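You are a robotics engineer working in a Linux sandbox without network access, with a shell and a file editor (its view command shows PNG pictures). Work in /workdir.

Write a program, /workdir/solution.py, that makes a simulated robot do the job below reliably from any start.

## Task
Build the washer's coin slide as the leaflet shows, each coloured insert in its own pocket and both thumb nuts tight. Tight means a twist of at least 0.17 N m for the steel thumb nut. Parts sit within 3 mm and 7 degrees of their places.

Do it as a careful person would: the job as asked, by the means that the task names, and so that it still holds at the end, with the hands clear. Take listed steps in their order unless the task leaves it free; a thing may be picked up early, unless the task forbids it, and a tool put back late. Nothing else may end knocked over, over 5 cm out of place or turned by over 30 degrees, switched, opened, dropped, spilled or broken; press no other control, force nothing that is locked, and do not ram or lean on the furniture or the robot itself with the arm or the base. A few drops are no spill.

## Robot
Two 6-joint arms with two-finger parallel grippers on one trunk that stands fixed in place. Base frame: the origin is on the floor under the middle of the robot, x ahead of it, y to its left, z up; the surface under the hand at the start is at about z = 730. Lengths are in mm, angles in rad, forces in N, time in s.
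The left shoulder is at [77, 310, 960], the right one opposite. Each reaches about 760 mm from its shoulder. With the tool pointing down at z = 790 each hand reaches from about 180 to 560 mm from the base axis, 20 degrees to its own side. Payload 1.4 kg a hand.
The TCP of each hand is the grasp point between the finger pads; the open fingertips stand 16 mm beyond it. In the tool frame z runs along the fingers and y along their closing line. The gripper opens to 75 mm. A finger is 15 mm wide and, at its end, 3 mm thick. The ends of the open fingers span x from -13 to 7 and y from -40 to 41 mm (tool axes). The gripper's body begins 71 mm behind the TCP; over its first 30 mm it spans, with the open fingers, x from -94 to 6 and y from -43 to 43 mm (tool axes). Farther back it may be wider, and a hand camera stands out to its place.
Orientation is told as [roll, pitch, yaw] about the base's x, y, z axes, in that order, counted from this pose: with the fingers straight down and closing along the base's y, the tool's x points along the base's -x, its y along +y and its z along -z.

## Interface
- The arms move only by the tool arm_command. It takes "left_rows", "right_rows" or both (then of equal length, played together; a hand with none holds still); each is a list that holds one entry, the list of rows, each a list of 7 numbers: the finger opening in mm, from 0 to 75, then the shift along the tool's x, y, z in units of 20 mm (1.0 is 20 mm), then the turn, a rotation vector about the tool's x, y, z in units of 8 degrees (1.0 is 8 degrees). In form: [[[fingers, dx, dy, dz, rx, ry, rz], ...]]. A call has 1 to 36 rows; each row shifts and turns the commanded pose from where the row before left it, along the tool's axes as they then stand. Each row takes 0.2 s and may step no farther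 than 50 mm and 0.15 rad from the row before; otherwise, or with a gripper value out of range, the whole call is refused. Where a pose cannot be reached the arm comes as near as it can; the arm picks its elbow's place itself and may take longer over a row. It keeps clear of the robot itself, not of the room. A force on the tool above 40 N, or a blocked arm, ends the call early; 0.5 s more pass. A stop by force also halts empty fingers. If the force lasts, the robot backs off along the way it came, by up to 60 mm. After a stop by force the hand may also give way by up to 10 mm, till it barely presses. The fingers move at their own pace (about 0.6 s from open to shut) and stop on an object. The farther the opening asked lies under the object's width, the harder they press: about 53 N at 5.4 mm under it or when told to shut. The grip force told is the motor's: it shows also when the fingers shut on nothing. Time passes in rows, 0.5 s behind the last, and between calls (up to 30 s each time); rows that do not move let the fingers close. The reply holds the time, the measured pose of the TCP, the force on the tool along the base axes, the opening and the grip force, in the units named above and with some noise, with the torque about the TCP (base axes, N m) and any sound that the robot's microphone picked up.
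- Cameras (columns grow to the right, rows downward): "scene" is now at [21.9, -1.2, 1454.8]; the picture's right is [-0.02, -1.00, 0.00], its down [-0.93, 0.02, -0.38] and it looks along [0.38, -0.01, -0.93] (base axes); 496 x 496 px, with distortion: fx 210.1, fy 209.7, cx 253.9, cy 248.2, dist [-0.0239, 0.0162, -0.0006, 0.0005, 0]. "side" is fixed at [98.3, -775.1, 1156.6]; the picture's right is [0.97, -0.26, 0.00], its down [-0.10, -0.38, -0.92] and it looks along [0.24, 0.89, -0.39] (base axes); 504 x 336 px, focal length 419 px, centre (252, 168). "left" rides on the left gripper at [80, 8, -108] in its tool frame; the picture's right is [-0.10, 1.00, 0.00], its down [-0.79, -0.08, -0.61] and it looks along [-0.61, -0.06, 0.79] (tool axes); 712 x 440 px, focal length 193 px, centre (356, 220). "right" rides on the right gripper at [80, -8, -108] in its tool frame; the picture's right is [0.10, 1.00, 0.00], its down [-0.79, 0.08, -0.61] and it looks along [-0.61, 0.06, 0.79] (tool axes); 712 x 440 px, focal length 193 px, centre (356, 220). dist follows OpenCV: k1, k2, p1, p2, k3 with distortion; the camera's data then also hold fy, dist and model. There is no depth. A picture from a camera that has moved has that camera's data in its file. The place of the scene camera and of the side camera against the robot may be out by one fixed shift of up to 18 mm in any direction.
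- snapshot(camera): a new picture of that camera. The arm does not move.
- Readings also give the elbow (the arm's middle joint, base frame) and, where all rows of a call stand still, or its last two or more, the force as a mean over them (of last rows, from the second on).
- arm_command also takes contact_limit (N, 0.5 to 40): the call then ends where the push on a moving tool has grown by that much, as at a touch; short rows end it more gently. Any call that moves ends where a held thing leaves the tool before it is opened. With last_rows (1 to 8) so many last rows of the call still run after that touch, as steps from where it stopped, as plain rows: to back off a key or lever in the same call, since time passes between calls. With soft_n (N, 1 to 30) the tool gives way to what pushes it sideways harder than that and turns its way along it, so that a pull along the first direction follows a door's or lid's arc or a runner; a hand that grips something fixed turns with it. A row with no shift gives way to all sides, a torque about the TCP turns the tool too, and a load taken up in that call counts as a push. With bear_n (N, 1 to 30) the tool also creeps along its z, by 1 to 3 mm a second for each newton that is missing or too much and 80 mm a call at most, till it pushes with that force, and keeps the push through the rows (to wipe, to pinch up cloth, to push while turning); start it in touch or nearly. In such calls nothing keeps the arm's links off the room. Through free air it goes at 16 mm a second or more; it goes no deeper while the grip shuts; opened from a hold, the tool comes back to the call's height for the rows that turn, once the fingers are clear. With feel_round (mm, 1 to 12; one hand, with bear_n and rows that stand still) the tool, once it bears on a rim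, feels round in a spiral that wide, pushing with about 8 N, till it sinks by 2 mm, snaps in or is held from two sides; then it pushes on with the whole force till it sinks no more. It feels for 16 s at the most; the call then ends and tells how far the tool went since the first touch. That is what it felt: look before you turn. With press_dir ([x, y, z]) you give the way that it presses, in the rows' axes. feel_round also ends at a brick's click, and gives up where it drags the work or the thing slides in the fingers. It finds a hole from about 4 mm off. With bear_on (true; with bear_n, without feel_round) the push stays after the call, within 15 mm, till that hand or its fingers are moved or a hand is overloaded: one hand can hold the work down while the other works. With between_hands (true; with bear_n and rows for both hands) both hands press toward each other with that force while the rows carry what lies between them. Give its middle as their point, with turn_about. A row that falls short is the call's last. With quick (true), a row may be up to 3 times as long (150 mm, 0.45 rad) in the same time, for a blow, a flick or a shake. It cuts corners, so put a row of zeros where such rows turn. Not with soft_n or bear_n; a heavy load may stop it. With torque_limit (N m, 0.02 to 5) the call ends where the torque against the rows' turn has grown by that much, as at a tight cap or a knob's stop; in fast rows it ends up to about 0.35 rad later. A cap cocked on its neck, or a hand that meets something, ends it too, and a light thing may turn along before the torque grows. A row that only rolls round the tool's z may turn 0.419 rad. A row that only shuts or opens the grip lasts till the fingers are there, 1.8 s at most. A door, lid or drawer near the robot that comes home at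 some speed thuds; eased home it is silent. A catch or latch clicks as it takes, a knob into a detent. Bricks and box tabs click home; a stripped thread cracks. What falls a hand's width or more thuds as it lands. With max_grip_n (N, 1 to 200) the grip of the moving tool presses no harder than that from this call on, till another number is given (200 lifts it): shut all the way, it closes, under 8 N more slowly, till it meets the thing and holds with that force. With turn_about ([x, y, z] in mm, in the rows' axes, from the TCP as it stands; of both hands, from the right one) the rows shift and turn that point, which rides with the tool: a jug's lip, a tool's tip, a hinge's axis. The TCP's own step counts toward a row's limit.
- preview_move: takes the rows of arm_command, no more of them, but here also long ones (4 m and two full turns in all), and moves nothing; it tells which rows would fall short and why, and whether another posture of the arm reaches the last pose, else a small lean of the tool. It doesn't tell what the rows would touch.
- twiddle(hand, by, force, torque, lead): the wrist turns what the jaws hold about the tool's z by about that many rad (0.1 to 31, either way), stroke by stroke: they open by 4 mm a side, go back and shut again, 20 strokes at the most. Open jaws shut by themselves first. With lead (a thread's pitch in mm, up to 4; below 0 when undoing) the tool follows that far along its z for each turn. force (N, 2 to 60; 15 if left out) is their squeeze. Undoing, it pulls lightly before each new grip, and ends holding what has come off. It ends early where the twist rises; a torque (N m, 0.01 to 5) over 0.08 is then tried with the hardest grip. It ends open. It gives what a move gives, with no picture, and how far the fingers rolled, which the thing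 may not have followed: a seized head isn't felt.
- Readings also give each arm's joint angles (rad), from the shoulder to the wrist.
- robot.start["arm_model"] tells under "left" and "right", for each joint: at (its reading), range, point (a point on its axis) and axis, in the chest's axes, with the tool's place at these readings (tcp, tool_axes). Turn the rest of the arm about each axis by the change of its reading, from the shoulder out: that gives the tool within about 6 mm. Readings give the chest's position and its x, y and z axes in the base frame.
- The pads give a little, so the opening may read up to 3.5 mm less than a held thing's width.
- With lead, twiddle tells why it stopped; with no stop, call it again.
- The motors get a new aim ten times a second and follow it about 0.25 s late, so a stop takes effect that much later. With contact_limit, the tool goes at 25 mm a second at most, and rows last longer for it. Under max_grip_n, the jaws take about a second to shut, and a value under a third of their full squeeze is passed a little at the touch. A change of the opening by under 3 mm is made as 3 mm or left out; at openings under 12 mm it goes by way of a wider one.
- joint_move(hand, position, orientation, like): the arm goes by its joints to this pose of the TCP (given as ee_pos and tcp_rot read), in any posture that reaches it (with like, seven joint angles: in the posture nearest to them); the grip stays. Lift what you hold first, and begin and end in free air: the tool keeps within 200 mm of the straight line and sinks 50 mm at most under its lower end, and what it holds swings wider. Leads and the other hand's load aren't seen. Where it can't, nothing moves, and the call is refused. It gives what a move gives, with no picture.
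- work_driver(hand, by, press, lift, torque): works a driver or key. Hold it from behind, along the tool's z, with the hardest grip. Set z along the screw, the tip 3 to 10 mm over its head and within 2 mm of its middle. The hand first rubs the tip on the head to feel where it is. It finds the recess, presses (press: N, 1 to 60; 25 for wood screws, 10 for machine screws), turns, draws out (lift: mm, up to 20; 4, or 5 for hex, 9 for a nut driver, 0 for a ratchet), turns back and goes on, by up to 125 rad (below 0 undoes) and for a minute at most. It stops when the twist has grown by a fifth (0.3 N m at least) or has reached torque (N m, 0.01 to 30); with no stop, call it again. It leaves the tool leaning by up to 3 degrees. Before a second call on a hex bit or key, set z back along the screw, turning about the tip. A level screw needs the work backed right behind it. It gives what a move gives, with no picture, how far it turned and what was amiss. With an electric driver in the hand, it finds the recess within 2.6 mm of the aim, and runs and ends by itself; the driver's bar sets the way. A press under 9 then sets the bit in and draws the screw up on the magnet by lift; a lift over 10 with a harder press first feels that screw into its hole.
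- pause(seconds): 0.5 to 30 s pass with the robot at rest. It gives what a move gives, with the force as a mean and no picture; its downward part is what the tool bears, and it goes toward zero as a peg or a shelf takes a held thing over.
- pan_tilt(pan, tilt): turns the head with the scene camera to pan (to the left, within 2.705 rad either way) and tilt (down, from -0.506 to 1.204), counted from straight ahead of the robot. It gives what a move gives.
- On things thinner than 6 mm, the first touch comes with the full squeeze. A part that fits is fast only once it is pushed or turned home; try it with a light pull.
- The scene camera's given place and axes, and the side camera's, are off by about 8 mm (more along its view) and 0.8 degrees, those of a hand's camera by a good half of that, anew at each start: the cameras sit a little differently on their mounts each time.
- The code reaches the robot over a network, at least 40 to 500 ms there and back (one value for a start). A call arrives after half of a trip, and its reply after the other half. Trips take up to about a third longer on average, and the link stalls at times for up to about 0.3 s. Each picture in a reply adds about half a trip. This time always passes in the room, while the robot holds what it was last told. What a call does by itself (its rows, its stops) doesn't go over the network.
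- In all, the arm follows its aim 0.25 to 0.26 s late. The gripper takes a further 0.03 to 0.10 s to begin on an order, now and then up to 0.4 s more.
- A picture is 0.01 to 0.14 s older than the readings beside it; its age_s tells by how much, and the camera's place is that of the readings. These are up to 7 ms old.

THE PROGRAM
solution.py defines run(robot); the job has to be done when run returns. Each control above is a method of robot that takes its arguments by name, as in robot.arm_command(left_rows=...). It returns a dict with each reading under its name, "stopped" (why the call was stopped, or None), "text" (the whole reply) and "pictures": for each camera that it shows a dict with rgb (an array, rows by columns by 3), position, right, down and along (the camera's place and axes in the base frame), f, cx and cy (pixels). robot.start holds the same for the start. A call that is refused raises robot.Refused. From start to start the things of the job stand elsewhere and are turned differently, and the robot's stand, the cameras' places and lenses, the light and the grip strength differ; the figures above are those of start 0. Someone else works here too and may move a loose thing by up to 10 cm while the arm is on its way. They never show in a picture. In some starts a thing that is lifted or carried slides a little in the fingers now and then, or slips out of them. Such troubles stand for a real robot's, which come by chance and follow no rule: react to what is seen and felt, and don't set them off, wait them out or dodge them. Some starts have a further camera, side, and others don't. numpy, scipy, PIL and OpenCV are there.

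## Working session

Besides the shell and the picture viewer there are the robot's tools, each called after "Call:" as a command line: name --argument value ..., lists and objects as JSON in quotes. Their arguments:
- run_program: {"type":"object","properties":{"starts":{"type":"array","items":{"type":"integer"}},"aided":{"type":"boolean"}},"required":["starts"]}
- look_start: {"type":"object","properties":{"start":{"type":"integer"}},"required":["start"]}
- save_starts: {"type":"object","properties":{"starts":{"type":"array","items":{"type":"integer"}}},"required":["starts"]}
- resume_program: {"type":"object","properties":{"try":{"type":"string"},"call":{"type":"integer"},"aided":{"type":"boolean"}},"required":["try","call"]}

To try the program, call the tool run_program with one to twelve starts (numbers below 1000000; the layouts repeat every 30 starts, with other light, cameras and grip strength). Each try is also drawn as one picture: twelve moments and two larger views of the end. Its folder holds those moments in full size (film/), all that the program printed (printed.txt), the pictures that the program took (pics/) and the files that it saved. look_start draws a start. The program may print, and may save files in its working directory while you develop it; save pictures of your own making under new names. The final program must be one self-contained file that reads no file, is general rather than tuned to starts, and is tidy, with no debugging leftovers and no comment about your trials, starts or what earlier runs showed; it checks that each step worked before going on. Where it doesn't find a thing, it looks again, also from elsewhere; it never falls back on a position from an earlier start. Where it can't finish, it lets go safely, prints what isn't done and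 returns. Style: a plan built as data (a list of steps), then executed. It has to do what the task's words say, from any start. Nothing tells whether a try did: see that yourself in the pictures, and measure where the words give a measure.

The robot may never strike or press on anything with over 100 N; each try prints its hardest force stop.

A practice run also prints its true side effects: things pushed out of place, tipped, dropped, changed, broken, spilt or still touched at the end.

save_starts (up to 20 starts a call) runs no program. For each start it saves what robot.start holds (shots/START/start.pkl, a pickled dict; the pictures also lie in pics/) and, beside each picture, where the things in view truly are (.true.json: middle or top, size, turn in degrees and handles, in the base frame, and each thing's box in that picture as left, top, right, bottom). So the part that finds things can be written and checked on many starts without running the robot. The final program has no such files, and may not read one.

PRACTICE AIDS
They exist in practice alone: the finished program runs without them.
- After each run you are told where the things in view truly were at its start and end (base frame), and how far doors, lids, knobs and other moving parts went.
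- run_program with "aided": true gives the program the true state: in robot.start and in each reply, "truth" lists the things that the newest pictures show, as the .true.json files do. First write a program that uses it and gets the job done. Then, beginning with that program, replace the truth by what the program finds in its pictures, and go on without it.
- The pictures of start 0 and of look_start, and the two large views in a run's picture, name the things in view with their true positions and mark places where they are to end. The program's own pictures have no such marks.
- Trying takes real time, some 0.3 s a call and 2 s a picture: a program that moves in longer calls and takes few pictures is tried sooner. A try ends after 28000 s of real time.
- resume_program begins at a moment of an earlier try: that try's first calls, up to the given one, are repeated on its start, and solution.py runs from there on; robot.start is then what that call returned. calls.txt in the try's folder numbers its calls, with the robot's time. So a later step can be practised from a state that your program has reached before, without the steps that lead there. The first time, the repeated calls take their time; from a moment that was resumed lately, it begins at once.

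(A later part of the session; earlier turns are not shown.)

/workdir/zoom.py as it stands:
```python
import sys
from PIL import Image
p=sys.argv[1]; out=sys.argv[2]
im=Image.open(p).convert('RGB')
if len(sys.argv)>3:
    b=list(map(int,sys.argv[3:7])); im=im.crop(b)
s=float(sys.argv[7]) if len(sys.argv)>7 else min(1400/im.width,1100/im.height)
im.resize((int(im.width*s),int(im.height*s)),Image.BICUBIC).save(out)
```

View /workdir/v/m0.png

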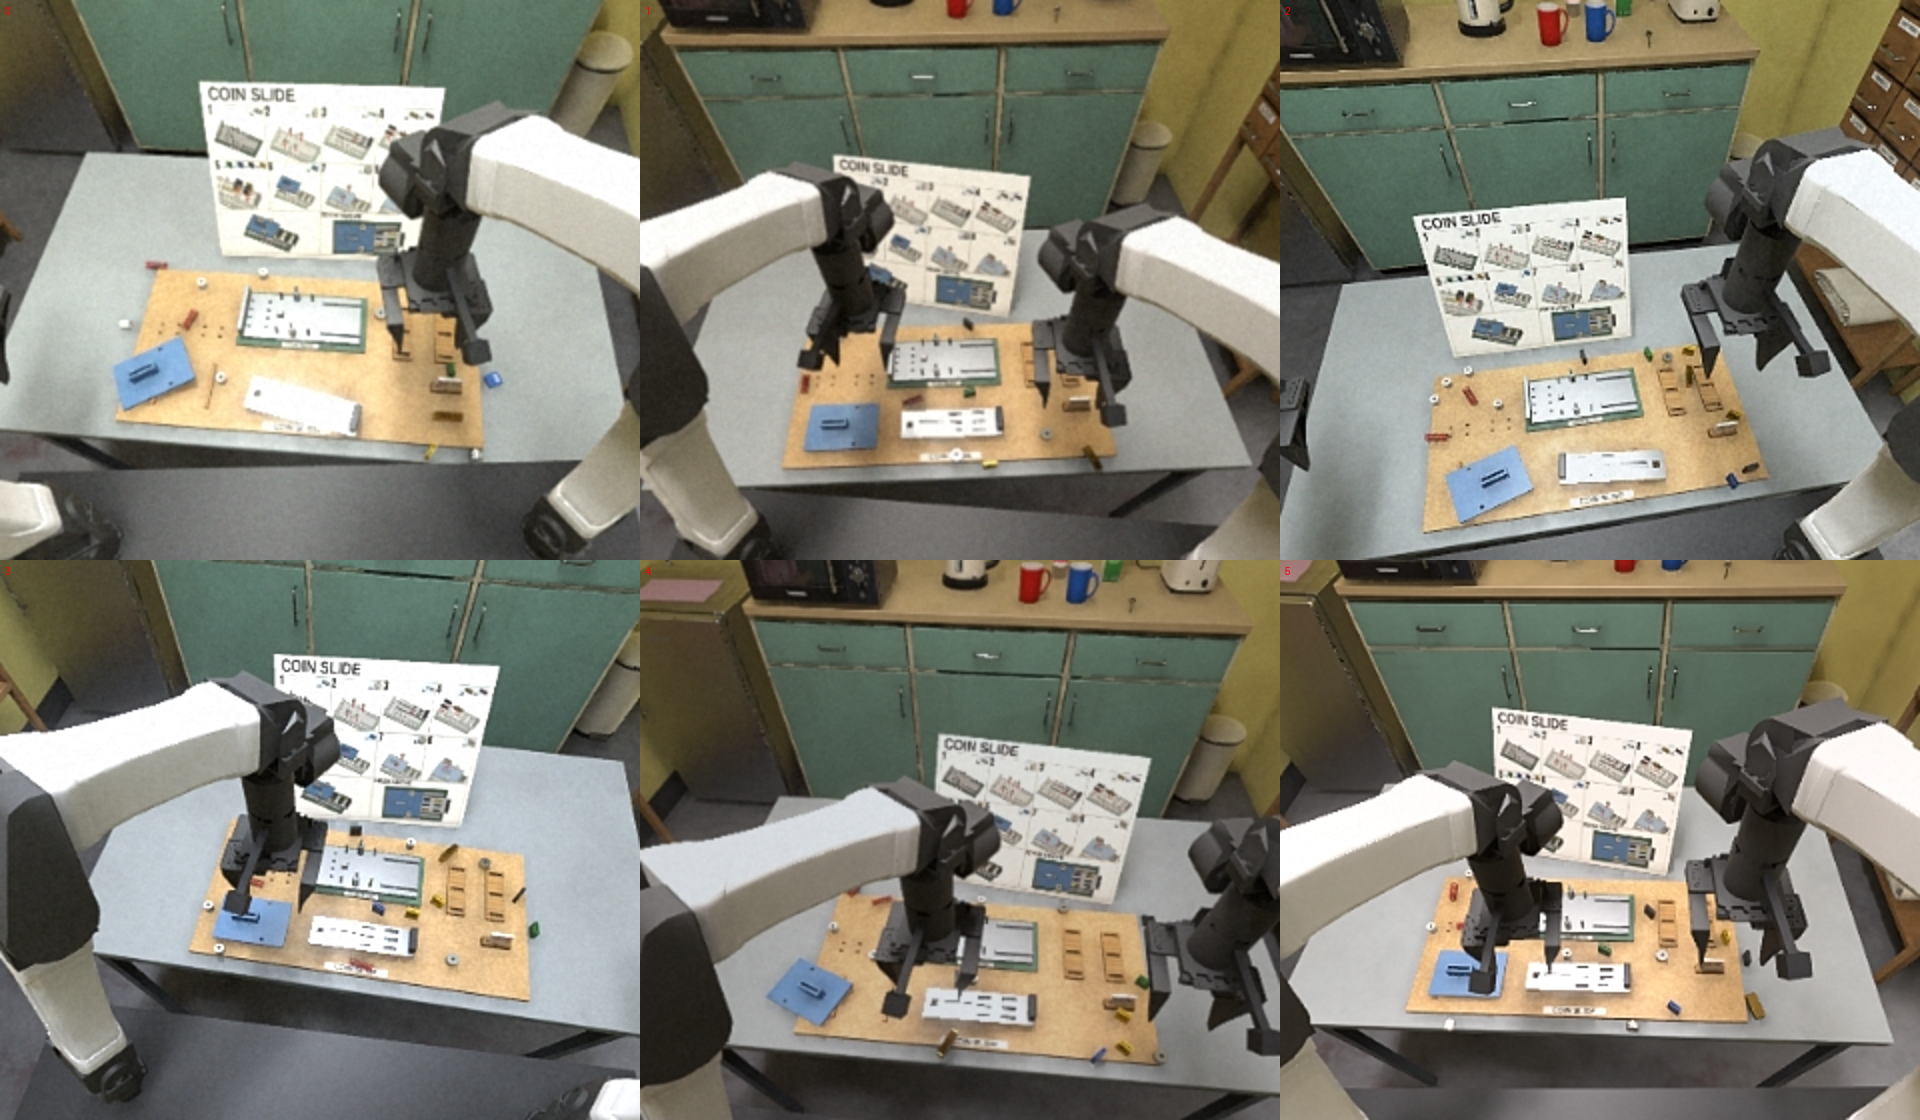

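View /workdir/v/m1.png

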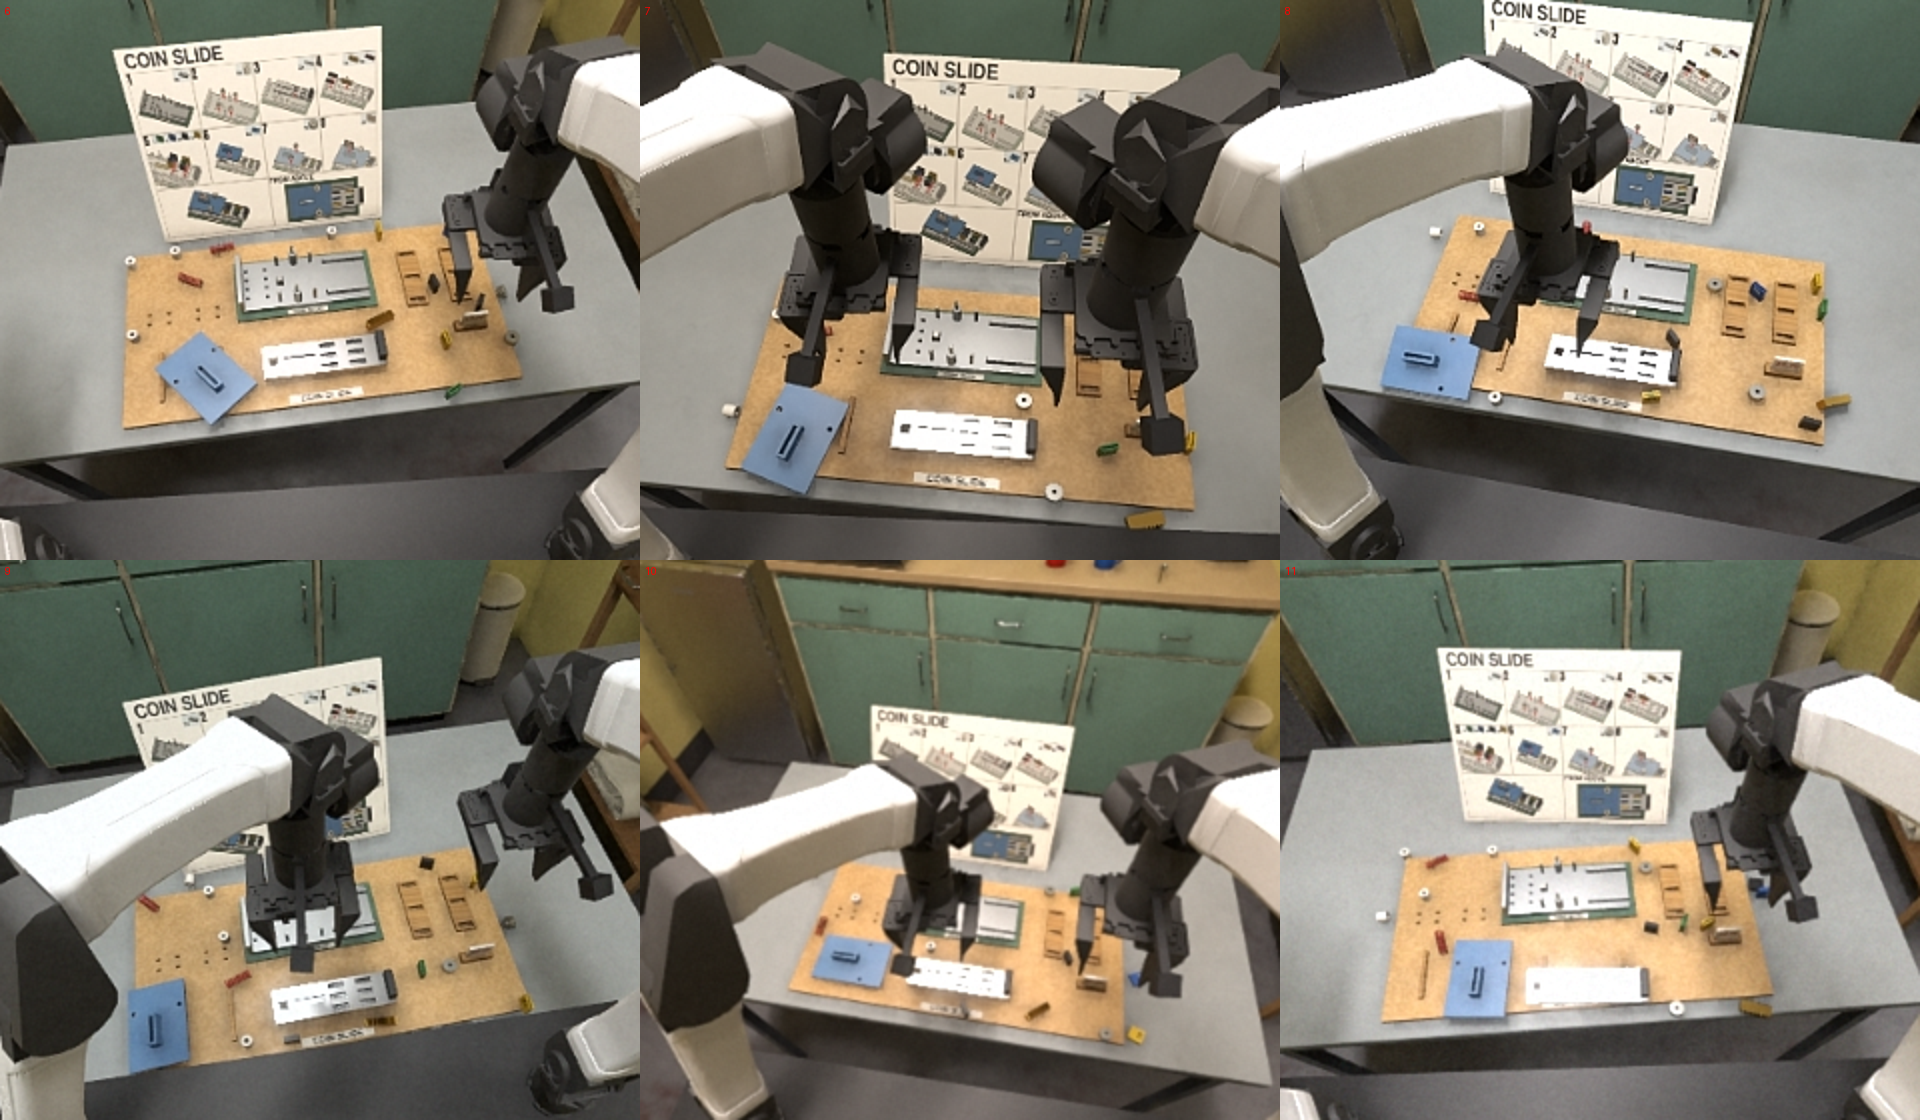

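View /workdir/v/m2.png

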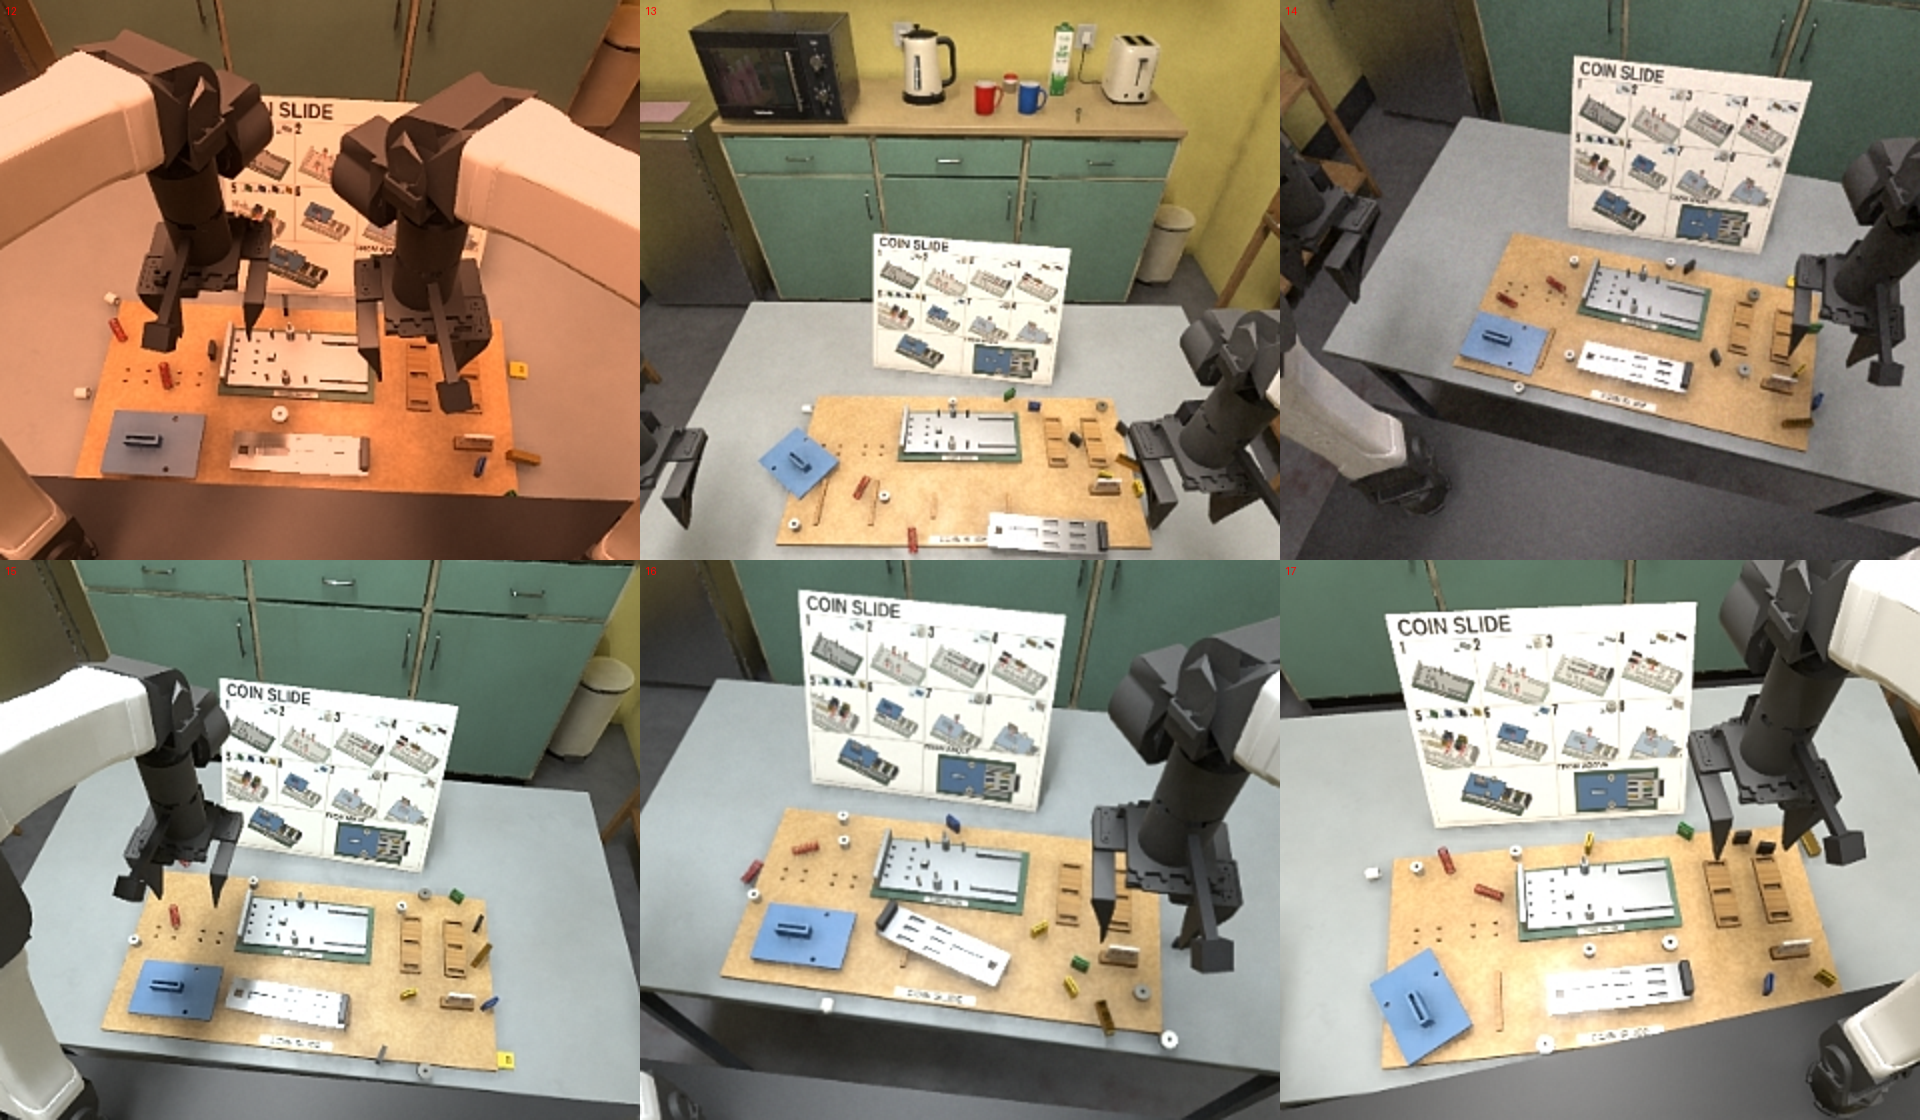

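```bash
cd /workdir; python3 - <<'E'
import json,glob,collections,pickle
import numpy as np
A=collections.defaultdict(list)
for s in range(30):
    T={}
    for f in glob.glob(f'/workdir/shots/{s}/pics/*.true.json'):
        for t in json.load(open(f))['things']:
            T[(t['name'],tuple(t['centre']))]=t
    d=pickle.load(open(f'shots/{s}/start.pkl','rb'))
    pp=[t for t in T.values() if t['name']=='price plate'][0]
    print(s,list(d['pictures']),d['head pan, tilt'],d['chest position'],'plate',pp['centre'],pp['yaw'],pp['tilt'], '| car',[(t['centre'],t['yaw'],t['tilt']) for t in T.values() if t['name']=='coin carrier'][0],'| cov',[(t['centre'],t['yaw'],t['tilt']) for t in T.values() if t['name']=='chute cover'][0])
    for t in T.values(): A[t['name']].append((t['tilt'],t['foot_top_z'][1]-t['foot_top_z'][0],t['foot_top_z'][0],t['centre']))
for k,v in A.items():
    c=np.array([x[3] for x in v])
    print(k,len(v),c.min(0),c.max(0),sorted(collections.Counter([(x[0],x[1]) for x in v]).items()))
E
```

```text
0 ['scene', 'right', 'left', 'side'] [-0.016, 1.183] [-0.2, -0.0, 960.1] plate [329.0, -230.0, 761.0] -96.0 0 | car ([294.0, 31.0, 765.0], -107.0, 10) | cov ([371.0, 311.0, 760.0], -67.0, 7)
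1 ['scene', 'right', 'left', 'side'] [0.073, 1.07] [0.0, -0.1, 959.9] plate [412.0, -204.0, 761.0] -83.0 0 | car ([348.0, 50.0, 765.0], -83.0, 0) | cov ([327.0, 270.0, 761.0], -83.0, 0)
2 ['scene', 'right', 'left', 'side'] [-0.164, 1.04] [0.2, 0.0, 959.8] plate [335.0, -308.0, 761.0] -90.0 0 | car ([293.0, -71.0, 765.0], 84.0, 0) | cov ([302.0, 164.0, 761.0], 108.0, 0)
3 ['scene', 'right', 'left', 'side'] [0.113, 1.15] [-0.1, -0.0, 960.1] plate [405.0, -286.0, 761.0] -92.0 0 | car ([381.0, -25.0, 765.0], -92.0, 0) | cov ([393.0, 195.0, 761.0], -92.0, 0)
4 ['scene', 'right', 'left', 'side'] [0.112, 0.986] [-0.0, -0.0, 959.9] plate [445.0, -227.0, 761.0] -88.0 0 | car ([405.0, 32.0, 765.0], -88.0, 0) | cov ([407.0, 362.0, 754.0], 67.0, 7)
5 ['scene', 'right', 'left', 'side'] [-0.017, 1.049] [-0.1, -0.0, 960.1] plate [417.0, -207.0, 761.0] -92.0 0 | car ([395.0, 54.0, 765.0], -92.0, 0) | cov ([408.0, 275.0, 761.0], -92.0, 0)
6 ['scene', 'right', 'left', 'side'] [-0.073, 1.169] [-0.0, 0.2, 960.1] plate [454.0, -279.0, 761.0] -86.0 0 | car ([402.0, -22.0, 765.0], -86.0, 0) | cov ([381.0, 174.0, 761.0], 43.0, 0)
7 ['scene', 'right', 'left', 'side'] [0.045, 1.117] [-0.2, 0.1, 960.2] plate [328.0, -243.0, 761.0] -93.0 0 | car ([309.0, 18.0, 765.0], -93.0, 0) | cov ([298.0, 257.0, 761.0], -19.0, 7)
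8 ['scene', 'right', 'left', 'side'] [0.19, 1.131] [0.0, 0.0, 960.0] plate [438.0, -169.0, 761.0] -90.0 0 | car ([404.0, 91.0, 765.0], -90.0, 0) | cov ([353.0, 368.0, 759.0], -90.0, 13)
9 ['scene', 'right', 'left', 'side'] [-0.152, 1.154] [-0.1, 0.0, 959.9] plate [305.0, -303.0, 761.0] -88.0 0 | car ([264.0, -45.0, 765.0], -88.0, 0) | cov ([263.0, 250.0, 758.0], 3.0, 7)
10 ['scene', 'right', 'left', 'side'] [0.147, 1.051] [0.1, -0.0, 960.1] plate [414.0, -191.0, 761.0] -91.0 0 | car ([384.0, 70.0, 765.0], -91.0, 0) | cov ([392.0, 291.0, 761.0], -91.0, 0)
11 ['scene', 'right', 'left', 'side'] [-0.021, 1.117] [-0.1, 0.0, 959.9] plate [408.0, -215.0, 761.0] -88.0 0 | car ([322.0, 30.0, 762.0], -91.0, 9) | cov ([346.0, 213.0, 761.0], -2.0, 0)
12 ['scene', 'right', 'left', 'side'] [0.054, 1.15] [0.1, -0.2, 959.9] plate [267.0, -213.0, 761.0] -91.0 0 | car ([238.0, 48.0, 765.0], -91.0, 0) | cov ([246.0, 268.0, 761.0], -91.0, 0)
13 ['scene', 'right', 'left', 'side'] [-0.066, 0.871] [0.1, 0.1, 960.0] plate [425.0, -309.0, 761.0] -94.0 0 | car ([343.0, -182.0, 760.0], -98.0, 9) | cov ([525.0, 280.0, 755.0], 46.0, 8)
14 ['scene', 'right', 'left', 'side'] [0.251, 1.159] [0.2, 0.1, 960.0] plate [403.0, -192.0, 761.0] -91.0 0 | car ([373.0, 68.0, 765.0], -91.0, 0) | cov ([367.0, 319.0, 760.0], -92.0, 5)
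15 ['scene', 'right', 'left', 'side'] [0.068, 1.073] [0.1, -0.0, 960.0] plate [333.0, -200.0, 761.0] -91.0 0 | car ([306.0, 87.0, 765.0], -96.0, 0) | cov ([315.0, 281.0, 761.0], -91.0, 0)
16 ['scene', 'right', 'left', 'side'] [0.098, 1.082] [-0.1, 0.1, 959.9] plate [418.0, -181.0, 761.0] -92.0 0 | car ([409.0, 87.0, 765.0], 70.0, 0) | cov ([405.0, 301.0, 761.0], -92.0, 0)
17 ['scene', 'right', 'left', 'side'] [-0.206, 1.159] [0.2, -0.2, 960.0] plate [268.0, -360.0, 761.0] -96.0 0 | car ([262.0, -98.0, 765.0], -96.0, 0) | cov ([298.0, 182.0, 760.0], 21.0, 7)
18 ['scene', 'right', 'left', 'side'] [-0.026, 1.155] [-0.0, 0.2, 960.0] plate [297.0, -296.0, 761.0] -86.0 0 | car ([247.0, -39.0, 765.0], -86.0, 0) | cov ([237.0, 182.0, 761.0], -86.0, 0)
19 ['scene', 'right', 'left', 'side'] [-0.101, 1.031] [0.1, -0.0, 959.8] plate [456.0, -320.0, 761.0] -89.0 0 | car ([416.0, -61.0, 765.0], -89.0, 0) | cov ([371.0, 249.0, 756.0], 96.0, 7)
20 ['scene', 'right', 'left', 'side'] [-0.098, 1.025] [0.0, -0.1, 960.1] plate [435.0, -282.0, 761.0] -89.0 0 | car ([398.0, -28.0, 765.0], -80.0, 0) | cov ([392.0, 304.0, 754.0], -90.0, 7)
21 ['scene', 'right', 'left', 'side'] [0.159, 1.201] [0.2, -0.0, 960.1] plate [427.0, -191.0, 761.0] -96.0 0 | car ([421.0, 71.0, 765.0], -96.0, 0) | cov ([447.0, 392.0, 755.0], 150.0, 7)
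22 ['scene', 'right', 'left', 'side'] [0.269, 0.977] [-0.2, -0.1, 960.0] plate [472.0, -203.0, 761.0] -85.0 0 | car ([431.0, 159.0, 765.0], 107.0, 0) | cov ([403.0, 357.0, 757.0], -177.0, 7)
23 ['scene', 'right', 'left', 'side'] [0.288, 1.068] [-0.1, -0.1, 960.1] plate [394.0, -115.0, 761.0] -83.0 0 | car ([249.0, 251.0, 757.0], -79.0, 0) | cov ([370.0, 464.0, 757.0], 12.0, 11)
24 ['scene', 'right', 'left', 'side'] [-0.133, 0.963] [0.3, 0.1, 960.0] plate [396.0, -298.0, 761.0] -91.0 0 | car ([368.0, -37.0, 765.0], -91.0, 0) | cov ([378.0, 184.0, 761.0], -91.0, 0)
25 ['scene', 'right', 'left', 'side'] [-0.087, 1.07] [-0.0, -0.1, 960.0] plate [357.0, -288.0, 761.0] -94.0 0 | car ([362.0, 27.0, 765.0], -113.0, 4) | cov ([356.0, 233.0, 761.0], -74.0, 0)
26 ['scene', 'right', 'left', 'side'] [-0.017, 1.044] [-0.0, -0.0, 959.8] plate [310.0, -255.0, 761.0] -90.0 0 | car ([277.0, 5.0, 765.0], -90.0, 0) | cov ([283.0, 226.0, 761.0], -90.0, 0)
27 ['scene', 'right', 'left', 'side'] [-0.096, 1.201] [-0.2, 0.3, 960.1] plate [281.0, -328.0, 761.0] -95.0 0 | car ([226.0, -57.0, 762.0], 73.0, 9) | cov ([320.0, 246.0, 756.0], -48.0, 7)
28 ['scene', 'right', 'left', 'side'] [0.309, 1.129] [-0.1, 0.1, 959.9] plate [298.0, -136.0, 761.0] -90.0 0 | car ([266.0, 124.0, 765.0], -90.0, 0) | cov ([259.0, 342.0, 761.0], -14.0, 0)
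29 ['scene', 'right', 'left', 'side'] [0.164, 1.075] [-0.1, 0.2, 960.1] plate [388.0, -206.0, 761.0] -94.0 0 | car ([366.0, 131.0, 764.0], -53.0, 4) | cov ([404.0, 342.0, 759.0], -128.0, 7)
coin carrier 30 [ 226. -182.  757.] [431. 251. 765.] [((0, 34.0), 24), ((4, 49.0), 1), ((4, 50.0), 1), ((9, 45.0), 2), ((9, 49.0), 1), ((10, 50.0), 1)]
guide roller 120 [ 212. -108.  739.] [694. 454. 749.] [((0, 18.0), 102), ((90, 22.0), 10), ((90, 24.0), 1), ((90, 25.0), 7)]
return spring 60 [193. -82. 738.] [671. 520. 748.] [((0, 16.0), 52), ((3, 17.0), 1), ((19, 30.0), 1), ((20, 30.0), 1), ((51, 22.0), 1), ((67, 20.0), 1), ((113, 20.0), 1), ((115, 21.0), 1), ((143, 22.0), 1)]
ratchet bar 30 [ 200. -468.  736.] [648.  81. 750.] [((0, 21.0), 17), ((18, 35.0), 1), ((19, 36.0), 1), ((21, 38.0), 1), ((23, 40.0), 1), ((90, 12.0), 7), ((180, 21.0), 2)]
yellow coin insert 60 [ 204. -393.  734.] [662.  23. 753.] [((0, 27.0), 52), ((90, 8.0), 7), ((90, 26.0), 1)]
black blank insert 60 [ 192. -398.  734.] [684. 201. 753.] [((0, 27.0), 54), ((90, 8.0), 3), ((90, 26.0), 3)]
blue coin insert 30 [ 179. -390.  734.] [651. 132. 753.] [((0, 27.0), 27), ((90, 8.0), 2), ((90, 26.0), 1)]
green coin insert 30 [ 183. -378.  734.] [664. 290. 753.] [((0, 27.0), 29), ((90, 8.0), 1)]
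chute cover 30 [237. 164. 754.] [525. 464. 761.] [((0, 26.0), 15), ((5, 39.0), 1), ((7, 39.0), 2), ((7, 44.0), 1), ((7, 45.0), 1), ((7, 46.0), 3), ((7, 48.0), 4), ((8, 50.0), 1), ((11, 47.0), 1), ((13, 48.0), 1)]
price plate 30 [ 267. -360.  761.] [ 472. -115.  761.] [((0, 42.0), 30)]
```

Call:
look_start --start 2

```text
t: 0.0
left_ee_pos: [295.0, 404.5, 960.0]
left_tcp_rot: [0.0, 0.025, 0.009]
left_wrist_force: [0.6, 0.1, 0.5]
left_ft_torque: [0.01, -0.02, 0.01]
left_gripper_width: 75.0
left_grip_force: 0.0
left_joint angles: [-0.356, 0.122, 0.0, 1.78, 1.262, 1.58, -0.346]
left_elbow: [109.1, 317.9, 1221.8]
right_ee_pos: [313.4, -240.8, 1028.3]
right_tcp_rot: [0.007, 0.002, 0.002]
right_wrist_force: [0.0, 0.5, -0.4]
right_ft_torque: [0.0, -0.01, 0.02]
right_gripper_width: 75.0
right_grip_force: 0.0
right_joint angles: [0.194, 0.134, 0.0, 1.489, 1.518, 1.562, 0.19]
right_elbow: [114.2, -288.9, 1222.1]
chest position: [0.2, 0.0, 959.8]
chest axes: [[1.0, -0.0001, 0.0], [0.0001, 1.0, 0.0], [0.0, 0.0, 1.0]]
head pan, tilt: [-0.164, 1.04]
pictures: runs/003_start2/pics/000_scene.png, runs/003_start2/pics/000_right.png, runs/003_start2/pics/000_left.png, runs/003_start2/pics/000_side.png
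```

```bash
cd /workdir; ls -R runs; python3 zoom.py runs/003_start2/pics/000_side.png v/a.png;  python3 zoom.py runs/003_start2/pics/000_scene.png v/b.png
```

```text
runs:
003_start2

runs/003_start2:
pics

runs/003_start2/pics:
000_left.json
000_left.png
000_right.json
000_right.png
000_scene.json
000_scene.png
000_side.json
000_side.png
```

View /workdir/v/a.png

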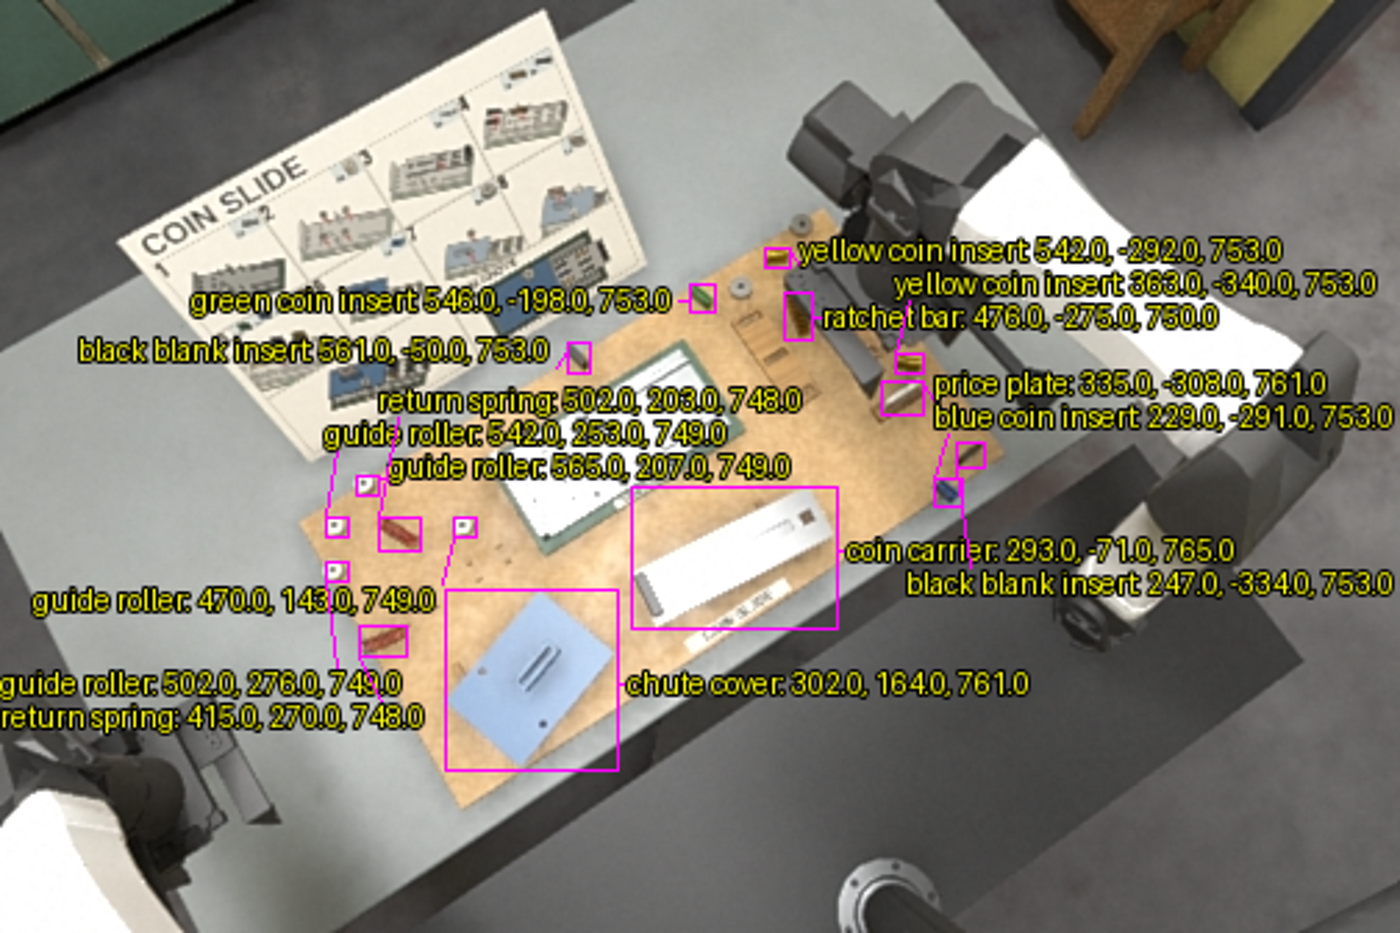

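```bash
cd /workdir
cat > kin.py <<'E'
import numpy as np, math
from scipy.spatial.transform import Rotation as Rot
R0=np.diag([-1.,1.,-1.])
def rpy2R(r): return Rot.from_euler('xyz',r).as_matrix()@R0
def R2rpy(R): return Rot.from_matrix(R@R0).as_euler('xyz')
def rv(v): return Rot.from_rotvec(v).as_matrix()
def Rz(a): return rv([0,0,a])
def Ry(a): return rv([0,a,0])
def Rx(a): return rv([a,0,0])
def toolR(yaw,tilt=0.,roll=0.): return Rz(yaw)@Ry(-tilt)@Rx(roll)@R0
class Kin:
    def __init__(s,m,chest):
        k=[0,1,3,4,5,6]
        s.q0=np.array(m['at'])[k]; s.rng=np.array(m['range'])[k]
        s.pt=np.array(m['point'])[k]+chest; s.ax=np.array(m['axis'])[k]; s.ax/=np.linalg.norm(s.ax,axis=1)[:,None]
        s.p0=np.array(m['tcp'])+chest; s.R0=Rot.from_matrix(np.array(m['tool_axes']).T).as_matrix()
    def fk(s,q,full=False):
        R=np.eye(3); t=np.zeros(3); P=[];A=[]
        for i in range(6):
            P.append(R@s.pt[i]+t); A.append(R@s.ax[i])
            Q=rv(s.ax[i]*(q[i]-s.q0[i])); t=t+R@(s.pt[i]-Q@s.pt[i]); R=R@Q
        p=R@s.p0+t; R=R@s.R0
        if full: return p,R,np.array(P),np.array(A)
        return p,R
    def ik(s,p,R,q=None):
        q=(s.q0 if q is None else q).copy()
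        for it in range(60):
            p1,R1,P,A=s.fk(q,True)
            e=np.r_[p-p1,200*Rot.from_matrix(R@R1.T).as_rotvec()]
            if np.abs(e).max()<0.02: break
            J=np.vstack([np.cross(A,p1-P).T,200*A.T])
            dq=np.linalg.solve(J.T@J+25*np.eye(6),J.T@e)
            dq*=min(1,0.4/np.abs(dq).max())
            q=np.clip(q+dq,s.rng[:,0],s.rng[:,1])
        return q,np.abs(e).max()
E
python3 - <<'E'
import pickle,sys
sys.path.insert(0,'/workdir')
from kin import *
np.set_printoptions(precision=2,suppress=True,linewidth=150)
d=pickle.load(open('/workdir/shots/0/start.pkl','rb'))
for h in ('left','right'):
    K=Kin(d['arm_model'][h],np.array([0,0,960.]))
    print(K.fk(np.zeros(6),True))
    print(K.fk(np.array([0,0,np.pi/2,0,np.pi/2,0]),True))
K=Kin(d['arm_model']['right'],np.array([0,0,960.]))
for r in (150,200,300,400,450,500,550,600,650,700):
    out=[]
    for tilt in (-45,-30,-15,0,10,20,30,45):
        q,e=K.ik(np.array([60+r,-300,760.]),toolR(0,np.radians(tilt)))
        out.append('%5.2f'%q[2] if e<1 else '  -  ')
    print(r,out)
E
```

```text
(array([  64.02,  133.66, 1542.94]), array([[ 1., -0.,  0.],
       [ 0., -0., -1.],
       [ 0.,  1., -0.]]), array([[  60.  ,  300.  ,  919.1 ],
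       [  80.06,  299.98,  960.  ],
       [  79.99,  299.98, 1223.98],
       [  19.96,  300.02, 1468.97],
       [ -19.5 ,  299.97, 1542.97],
       [  19.94,  264.67, 1542.95]]), array([[ 0.,  0., -1.],
       [-0.,  1.,  0.],
       [-0.,  1.,  0.],
       [-0.,  1., -0.],
       [-1., -0., -0.],
       [-0.,  1.,  0.]]))
(array([ 565.31,  299.94, 1239.96]), array([[ 0., -0.,  1.],
       [ 0.,  1.,  0.],
       [-1.,  0.,  0.]]), array([[  60.  ,  300.  ,  919.1 ],
       [  80.06,  299.98,  960.  ],
       [  79.99,  299.98, 1223.98],
       [ 324.99,  300.02, 1284.  ],
       [ 398.99,  299.98, 1323.46],
       [ 434.29,  299.95, 1284.03]]), array([[ 0.,  0., -1.],
       [-0.,  1.,  0.],
       [-0.,  1.,  0.],
       [-0.,  1., -0.],
       [-0., -0.,  1.],
       [-1.,  0., -0.]]))
(array([  63.89, -133.78, 1542.98]), array([[ 1.,  0.,  0.],
       [-0.,  0.,  1.],
       [ 0., -1.,  0.]]), array([[  60.  , -300.  ,  919.1 ],
       [  79.96, -299.98,  960.  ],
       [  80.  , -299.96, 1223.97],
       [  19.94, -299.97, 1468.94],
       [ -19.59, -300.01, 1543.  ],
       [  19.92, -264.77, 1542.96]]), array([[ 0.,  0.,  1.],
       [ 0.,  1.,  0.],
       [ 0.,  1.,  0.],
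       [ 0.,  1., -0.],
       [ 1., -0.,  0.],
       [ 0.,  1.,  0.]]))
(array([ 565.27, -300.02, 1240.1 ]), array([[ 0.,  0.,  1.],
       [-0.,  1., -0.],
       [-1., -0.,  0.]]), array([[  60.  , -300.  ,  919.1 ],
       [  79.96, -299.98,  960.  ],
       [  80.  , -299.96, 1223.97],
       [ 324.97, -299.99, 1284.03],
       [ 399.03, -300.03, 1323.56],
       [ 434.27, -299.99, 1284.06]]), array([[ 0.,  0.,  1.],
       [ 0.,  1.,  0.],
       [ 0.,  1.,  0.],
       [ 0.,  1.,  0.],
       [ 0., -0., -1.],
       [ 1., -0.,  0.]]))
150 [' 1.96', ' 2.20', ' 2.44', ' 2.68', ' 2.84', ' 3.00', '  -  ', '  -  ']
200 [' 1.69', ' 1.95', ' 2.21', ' 2.47', ' 2.64', ' 2.81', ' 2.99', '  -  ']
300 ['  -  ', ' 1.35', ' 1.70', ' 2.01', ' 2.21', ' 2.40', ' 2.59', ' 2.83']
400 ['  -  ', '  -  ', ' 0.94', ' 1.44', ' 1.70', ' 1.94', ' 2.15', ' 2.41']
450 ['  -  ', '  -  ', '  -  ', ' 1.04', ' 1.39', ' 1.66', ' 1.90', ' 2.18']
500 ['  -  ', '  -  ', '  -  ', '  -  ', ' 0.96', ' 1.33', ' 1.62', ' 1.94']
550 ['  -  ', '  -  ', '  -  ', '  -  ', '  -  ', ' 0.87', ' 1.27', ' 1.66']
600 ['  -  ', '  -  ', '  -  ', '  -  ', '  -  ', '  -  ', ' 0.76', ' 1.33']
650 ['  -  ', '  -  ', '  -  ', '  -  ', '  -  ', '  -  ', '  -  ', ' 0.87']
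700 ['  -  ', '  -  ', '  -  ', '  -  ', '  -  ', '  -  ', '  -  ', '  -  ']
```

```bash
cd /workdir; cat kin.py > solution.py; cat >> solution.py <<'E'
import pickle, time
def run(robot):
    print([m for m in dir(robot) if not m.startswith('_')])
    log=[]
    def show(tag,r):
        print('==',tag,[k for k in r],list(r.get('pictures',{})))
        print(r['text']); log.append((tag,r))
    def jm(h,p,R):
        try:
            r=robot.joint_move(hand=h,position=[float(x) for x in p],orientation=[float(x) for x in R2rpy(R)])
            print('jm',p,np.round(R2rpy(R),3),'->',r[h+'_ee_pos'],r[h+'_tcp_rot'],r['t'],r[h+'_joint angles'],r[h+'_wrist_force'])
            return r
        except robot.Refused as e:
            print('refused',p,e)
    def snap(h,tag):
        r=robot.snapshot(camera=h); log.append((tag,r)); return r
    r=robot.arm_command(right_rows=[[[75,0,0,-1,0,0,0]]]); show('cmd',r)
    r=robot.arm_command(right_rows=[[[75,0,0,0,0,0,0]]*3]); show('cmd0',r)
    r=robot.preview_move(right_rows=[[[75,-20,0,0,0,0,0]]]); show('prev',r)
    r=robot.snapshot(camera='right'); show('snap',r)
    r=jm('right',[450,-100,950],toolR(0,0.5)); show('jm',r)
    snap('right','a')
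    for y in (-150,-60,30):
      for x,z,t in ((640,900,1.25),(690,980,1.25),(600,830,1.0)):
        if jm('right',[x,y,z],toolR(0,t)): snap('right','leaf')
    jm('right',[400,-250,950],toolR(0,0.5))
    for y in (150,60):
      for x,z,t in ((640,900,1.25),(690,980,1.25),(600,830,1.0)):
        if jm('left',[x,y,z],toolR(0,t)): snap('left','leaf')
    pickle.dump(log,open('log.pkl','wb'))
E
python3 - <<'E'
import pickle,numpy as np
d=pickle.load(open('/workdir/shots/0/start.pkl','rb'))
p=d['pictures']['scene']
def ray(p,u,v):
    return p['along']+p['right']*(u-p['cx'])/p['f']+p['down']*(v-p['cy'])/p['f']
def hit(u,v,z):
    r=ray(p,120+u/5,80+v/5); return np.round(p['position']+r*(z-p['position'][2])/r[2])
print('leaflet bottom',hit(405,490,730),hit(800,500,730))
print('green',hit(440,712,745),hit(765,733,745),hit(770,595,745))
print('studs',hit(592,598,760),hit(582,682,760))
print('board',hit(140,900,740),hit(245,525,740),hit(1060,970,740))
E
```

```text
leaflet bottom [649. 217. 730.] [ 632. -124.  730.]
green [422. 169. 745.] [399. -80. 745.] [525. -91. 745.]
studs [514.  52. 760.] [437.  59. 760.]
board [274. 375. 740.] [606. 345. 740.] [ 212. -278.  740.]
```

```bash
cd /workdir; python3 - <<'E'
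import pickle,numpy as np
d=pickle.load(open('/workdir/shots/0/start.pkl','rb'))
def ray(p,u,v):
    r=p['along']+p['right']*(u-p['cx'])/p['f']+p['down']*(v-p['cy'])/p['f']; return r/np.linalg.norm(r)
def tri(obs):
    A=np.zeros((3,3));b=np.zeros(3)
    for p,u,v in obs:
        r=ray(p,u,v);M=np.eye(3)-np.outer(r,r);A+=M;b+=M@p['position']
    return np.linalg.solve(A,b)
P=d['pictures']
print(tri([(P['scene'],190,91),(P['side'],420.7,52.9)]))
print(tri([(P['scene'],201,178),(P['side'],585/3.716+200,412/3.716+40)]))
E
```

```text
[813.16529906 205.20144394 992.93566359]
[662.8910992  216.89774503 729.12657367]
```

```bash
cd /workdir; python3 - <<'E'
s=open('solution.py').read()
a=s.index("    for y in (-150,-60,30):"); b=s.index("    pickle.dump")
s=s[:a]+'''    def leaf(h,ys):
      for y in ys:
        for z,t in ((820,1.0),(900,1.1),(980,1.1)):
          x=650+0.57*(z-730)+0.06*(y-100)-50
          if jm(h,[x,y,z],toolR(0,t)): snap(h,'leaf')
    leaf('right',(-100,-10))
    jm('right',[400,-250,950],toolR(0,0.5))
    jm('left',[450,150,950],toolR(0,0.5))
    leaf('left',(170,80))
    for p,yaw,t in (([520,130,860],0,.3),([520,60,860],0,.3),([520,0,860],-.4,.3),([500,100,840],-.8,.2),([480,50,840],-1.5,.1),([560,100,830],-.3,.6),([560,20,830],-.3,.6),([480,120,840],.8,.1)):
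        if jm('left',p,toolR(yaw,t)): snap('left','hous')
'''+s[b:]
open('solution.py','w').write(s)
E
```

```text
(no output)
```

Call:
run_program --starts '[0]' --aided true

```text
start 0: the program ran to its end; ended at 41 s after 44 calls; force stops 0; side effects: none; picture: runs/004_start0/film.png
truly, at the start (base frame, mm): coin carrier middle [294.0, 31.0, 765.0], turned -107.0 degrees; guide roller middle [592.0, 114.0, 749.0], turned 54.0 degrees; guide roller middle [355.0, 182.0, 749.0], turned -12.0 degrees; guide roller middle [570.0, 237.0, 749.0], turned 55.0 degrees; guide roller middle [483.0, 384.0, 739.0], turned 0.0 degrees; return spring middle [485.0, 254.0, 748.0], turned -21.0 degrees; return spring middle [629.0, 344.0, 738.0], turned 82.0 degrees; ratchet bar middle [271.0, -224.0, 750.0], turned -96.0 degrees; yellow coin insert middle [210.0, -187.0, 743.0], turned -35.0 degrees; black blank insert middle [587.0, -273.0, 743.0], turned -174.0 degrees; blue coin insert middle [348.0, -323.0, 734.0], turned 21.0 degrees; green coin insert middle [359.0, -240.0, 753.0], turned -178.0 degrees; black blank insert middle [405.0, -289.0, 753.0], turned 127.0 degrees; yellow coin insert middle [567.0, -145.0, 753.0], turned -13.0 degrees; chute cover middle [371.0, 311.0, 760.0], turned -67.0 degrees; price plate middle [329.0, -230.0, 761.0], turned -96.0 degrees
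truly, at the end (base frame, mm): coin carrier middle [294.0, 31.0, 765.0], turned -107.0 degrees; guide roller middle [592.0, 114.0, 749.0], turned 54.0 degrees; guide roller middle [355.0, 182.0, 749.0], turned -12.0 degrees; guide roller middle [570.0, 237.0, 749.0], turned 55.0 degrees; guide roller middle [483.0, 384.0, 739.0], turned 0.0 degrees; return spring middle [485.0, 254.0, 748.0], turned -21.0 degrees; return spring middle [629.0, 344.0, 738.0], turned 82.0 degrees; ratchet bar middle [271.0, -224.0, 750.0], turned -96.0 degrees; yellow coin insert middle [210.0, -187.0, 743.0], turned -35.0 degrees; black blank insert middle [587.0, -273.0, 743.0], turned -174.0 degrees; blue coin insert middle [348.0, -323.0, 734.0], turned 21.0 degrees; green coin insert middle [359.0, -240.0, 753.0], turned -178.0 degrees; black blank insert middle [405.0, -289.0, 753.0], turned 127.0 degrees; yellow coin insert middle [567.0, -145.0, 753.0], turned -13.0 degrees; chute cover middle [371.0, 311.0, 760.0], turned -67.0 degrees; price plate middle [329.0, -230.0, 761.0], turned -96.0 degrees
6.2, -1.7, 934.5] [0.164, -1.164, -0.14] 12.1 [0.525, 1.134, 0.0, 0.675, 0.206, 2.014, 0.272] [-12.8, -8.2, 0.9]
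refused [735.9, -10, 980] it found no way there; nothing moved
jm [400, -250, 950] [ 0.  -0.5  0. ] -> [408.4, -250.8, 949.0] [-0.018, -0.513, -0.01] 14.9 [0.171, 0.021, 0.0, 1.963, 0.654, 1.677, 0.159] [5.8, 2.5, 0.9]
jm [450, 150, 950] [ 0.  -0.5  0. ] -> [437.2, 149.7, 949.0] [0.005, -0.462, -0.068] 16.5 [0.41, 0.274, 0.0, 1.655, 0.777, 1.726, 0.309] [-6.9, 2.6, -3.1]
jm [655.5, 170, 820] [ 0. -1.  0.] -> [626.8, 175.1, 791.7] [0.005, -0.866, 0.005] 18.0 [0.262, 0.883, 0.0, 1.543, -0.131, 1.778, 0.176] [-7.0, 1.7, 0.3]
jm [701.1, 170, 900] [ 0.  -1.1  0. ] -> [704.5, 160.4, 897.4] [-0.066, -1.126, 0.047] 19.8 [0.257, 0.897, 0.0, 1.251, -0.124, 1.78, 0.133] [-1.6, 0.8, -3.2]
jm [746.7, 170, 980] [ 0.  -1.1  0. ] -> [750.4, 168.1, 1000.9] [-0.051, -1.154, 0.058] 21.9 [0.232, 1.185, 0.0, 0.305, 0.508, 1.784, 0.119] [-4.9, 1.4, 0.7]
jm [650.0999999999999, 80, 820] [ 0. -1.  0.] -> [632.2, 81.0, 779.9] [0.077, -0.894, -0.101] 24.2 [0.44, 1.031, 0.0, 1.312, -0.051, 1.909, 0.223] [8.0, -4.6, -4.7]
jm [695.6999999999999, 80, 900] [ 0.  -1.1  0. ] -> [698.0, 73.6, 890.1] [-0.064, -1.114, 0.051] 26.0 [0.412, 1.018, 0.0, 1.037, 0.005, 1.922, 0.213] [0.1, 0.4, -2.6]
refused [741.3, 80, 980] it found no way there; nothing moved
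jm [520, 130, 860] [ 0.  -0.3  0. ] -> [541.4, 128.0, 854.3] [0.016, -0.375, -0.023] 28.4 [0.361, 0.85, 0.0, 1.119, 0.822, 1.707, 0.318] [9.1, -3.1, 0.3]
jm [520, 60, 860] [ 0.  -0.3  0. ] -> [524.1, 52.4, 870.4] [-0.028, -0.339, -0.026] 30.2 [0.494, 0.962, 0.0, 0.845, 1.019, 1.695, 0.442] [-10.1, 4.5, -1.9]
refused [520, 0, 860] it found no way there; nothing moved
jm [500, 100, 840] [-0.  -0.2 -0.8] -> [491.6, 104.0, 823.5] [-0.005, -0.14, -0.716] 32.4 [0.436, 0.956, 0.0, 1.031, 1.019, 1.527, -0.276] [11.5, -5.8, -1.2]
jm [480, 50, 840] [ 0.  -0.1 -1.5] -> [483.4, 40.3, 851.0] [0.042, -0.136, -1.436] 34.2 [0.592, 1.012, 0.0, 0.817, 1.19, 1.497, -0.838] [-10.3, 5.2, -0.8]
jm [560, 100, 830] [-0.  -0.6 -0.3] -> [547.8, 110.0, 814.5] [0.038, -0.516, -0.391] 36.2 [0.382, 0.806, 0.0, 1.403, 0.415, 1.606, -0.007] [8.3, -3.1, -1.0]
jm [560, 20, 830] [-0.  -0.6 -0.3] -> [562.3, 9.2, 845.9] [-0.023, -0.651, -0.335] 38.0 [0.541, 0.895, 0.0, 1.159, 0.442, 1.672, 0.166] [-10.0, 4.8, 0.7]
jm [480, 120, 840] [ 0.  -0.1  0.8] -> [490.9, 125.7, 826.2] [-0.005, -0.127, 0.723] 39.9 [0.34, 0.883, 0.0, 1.157, 1.035, 1.681, 1.059] [10.4, -2.9, -0.2]
```

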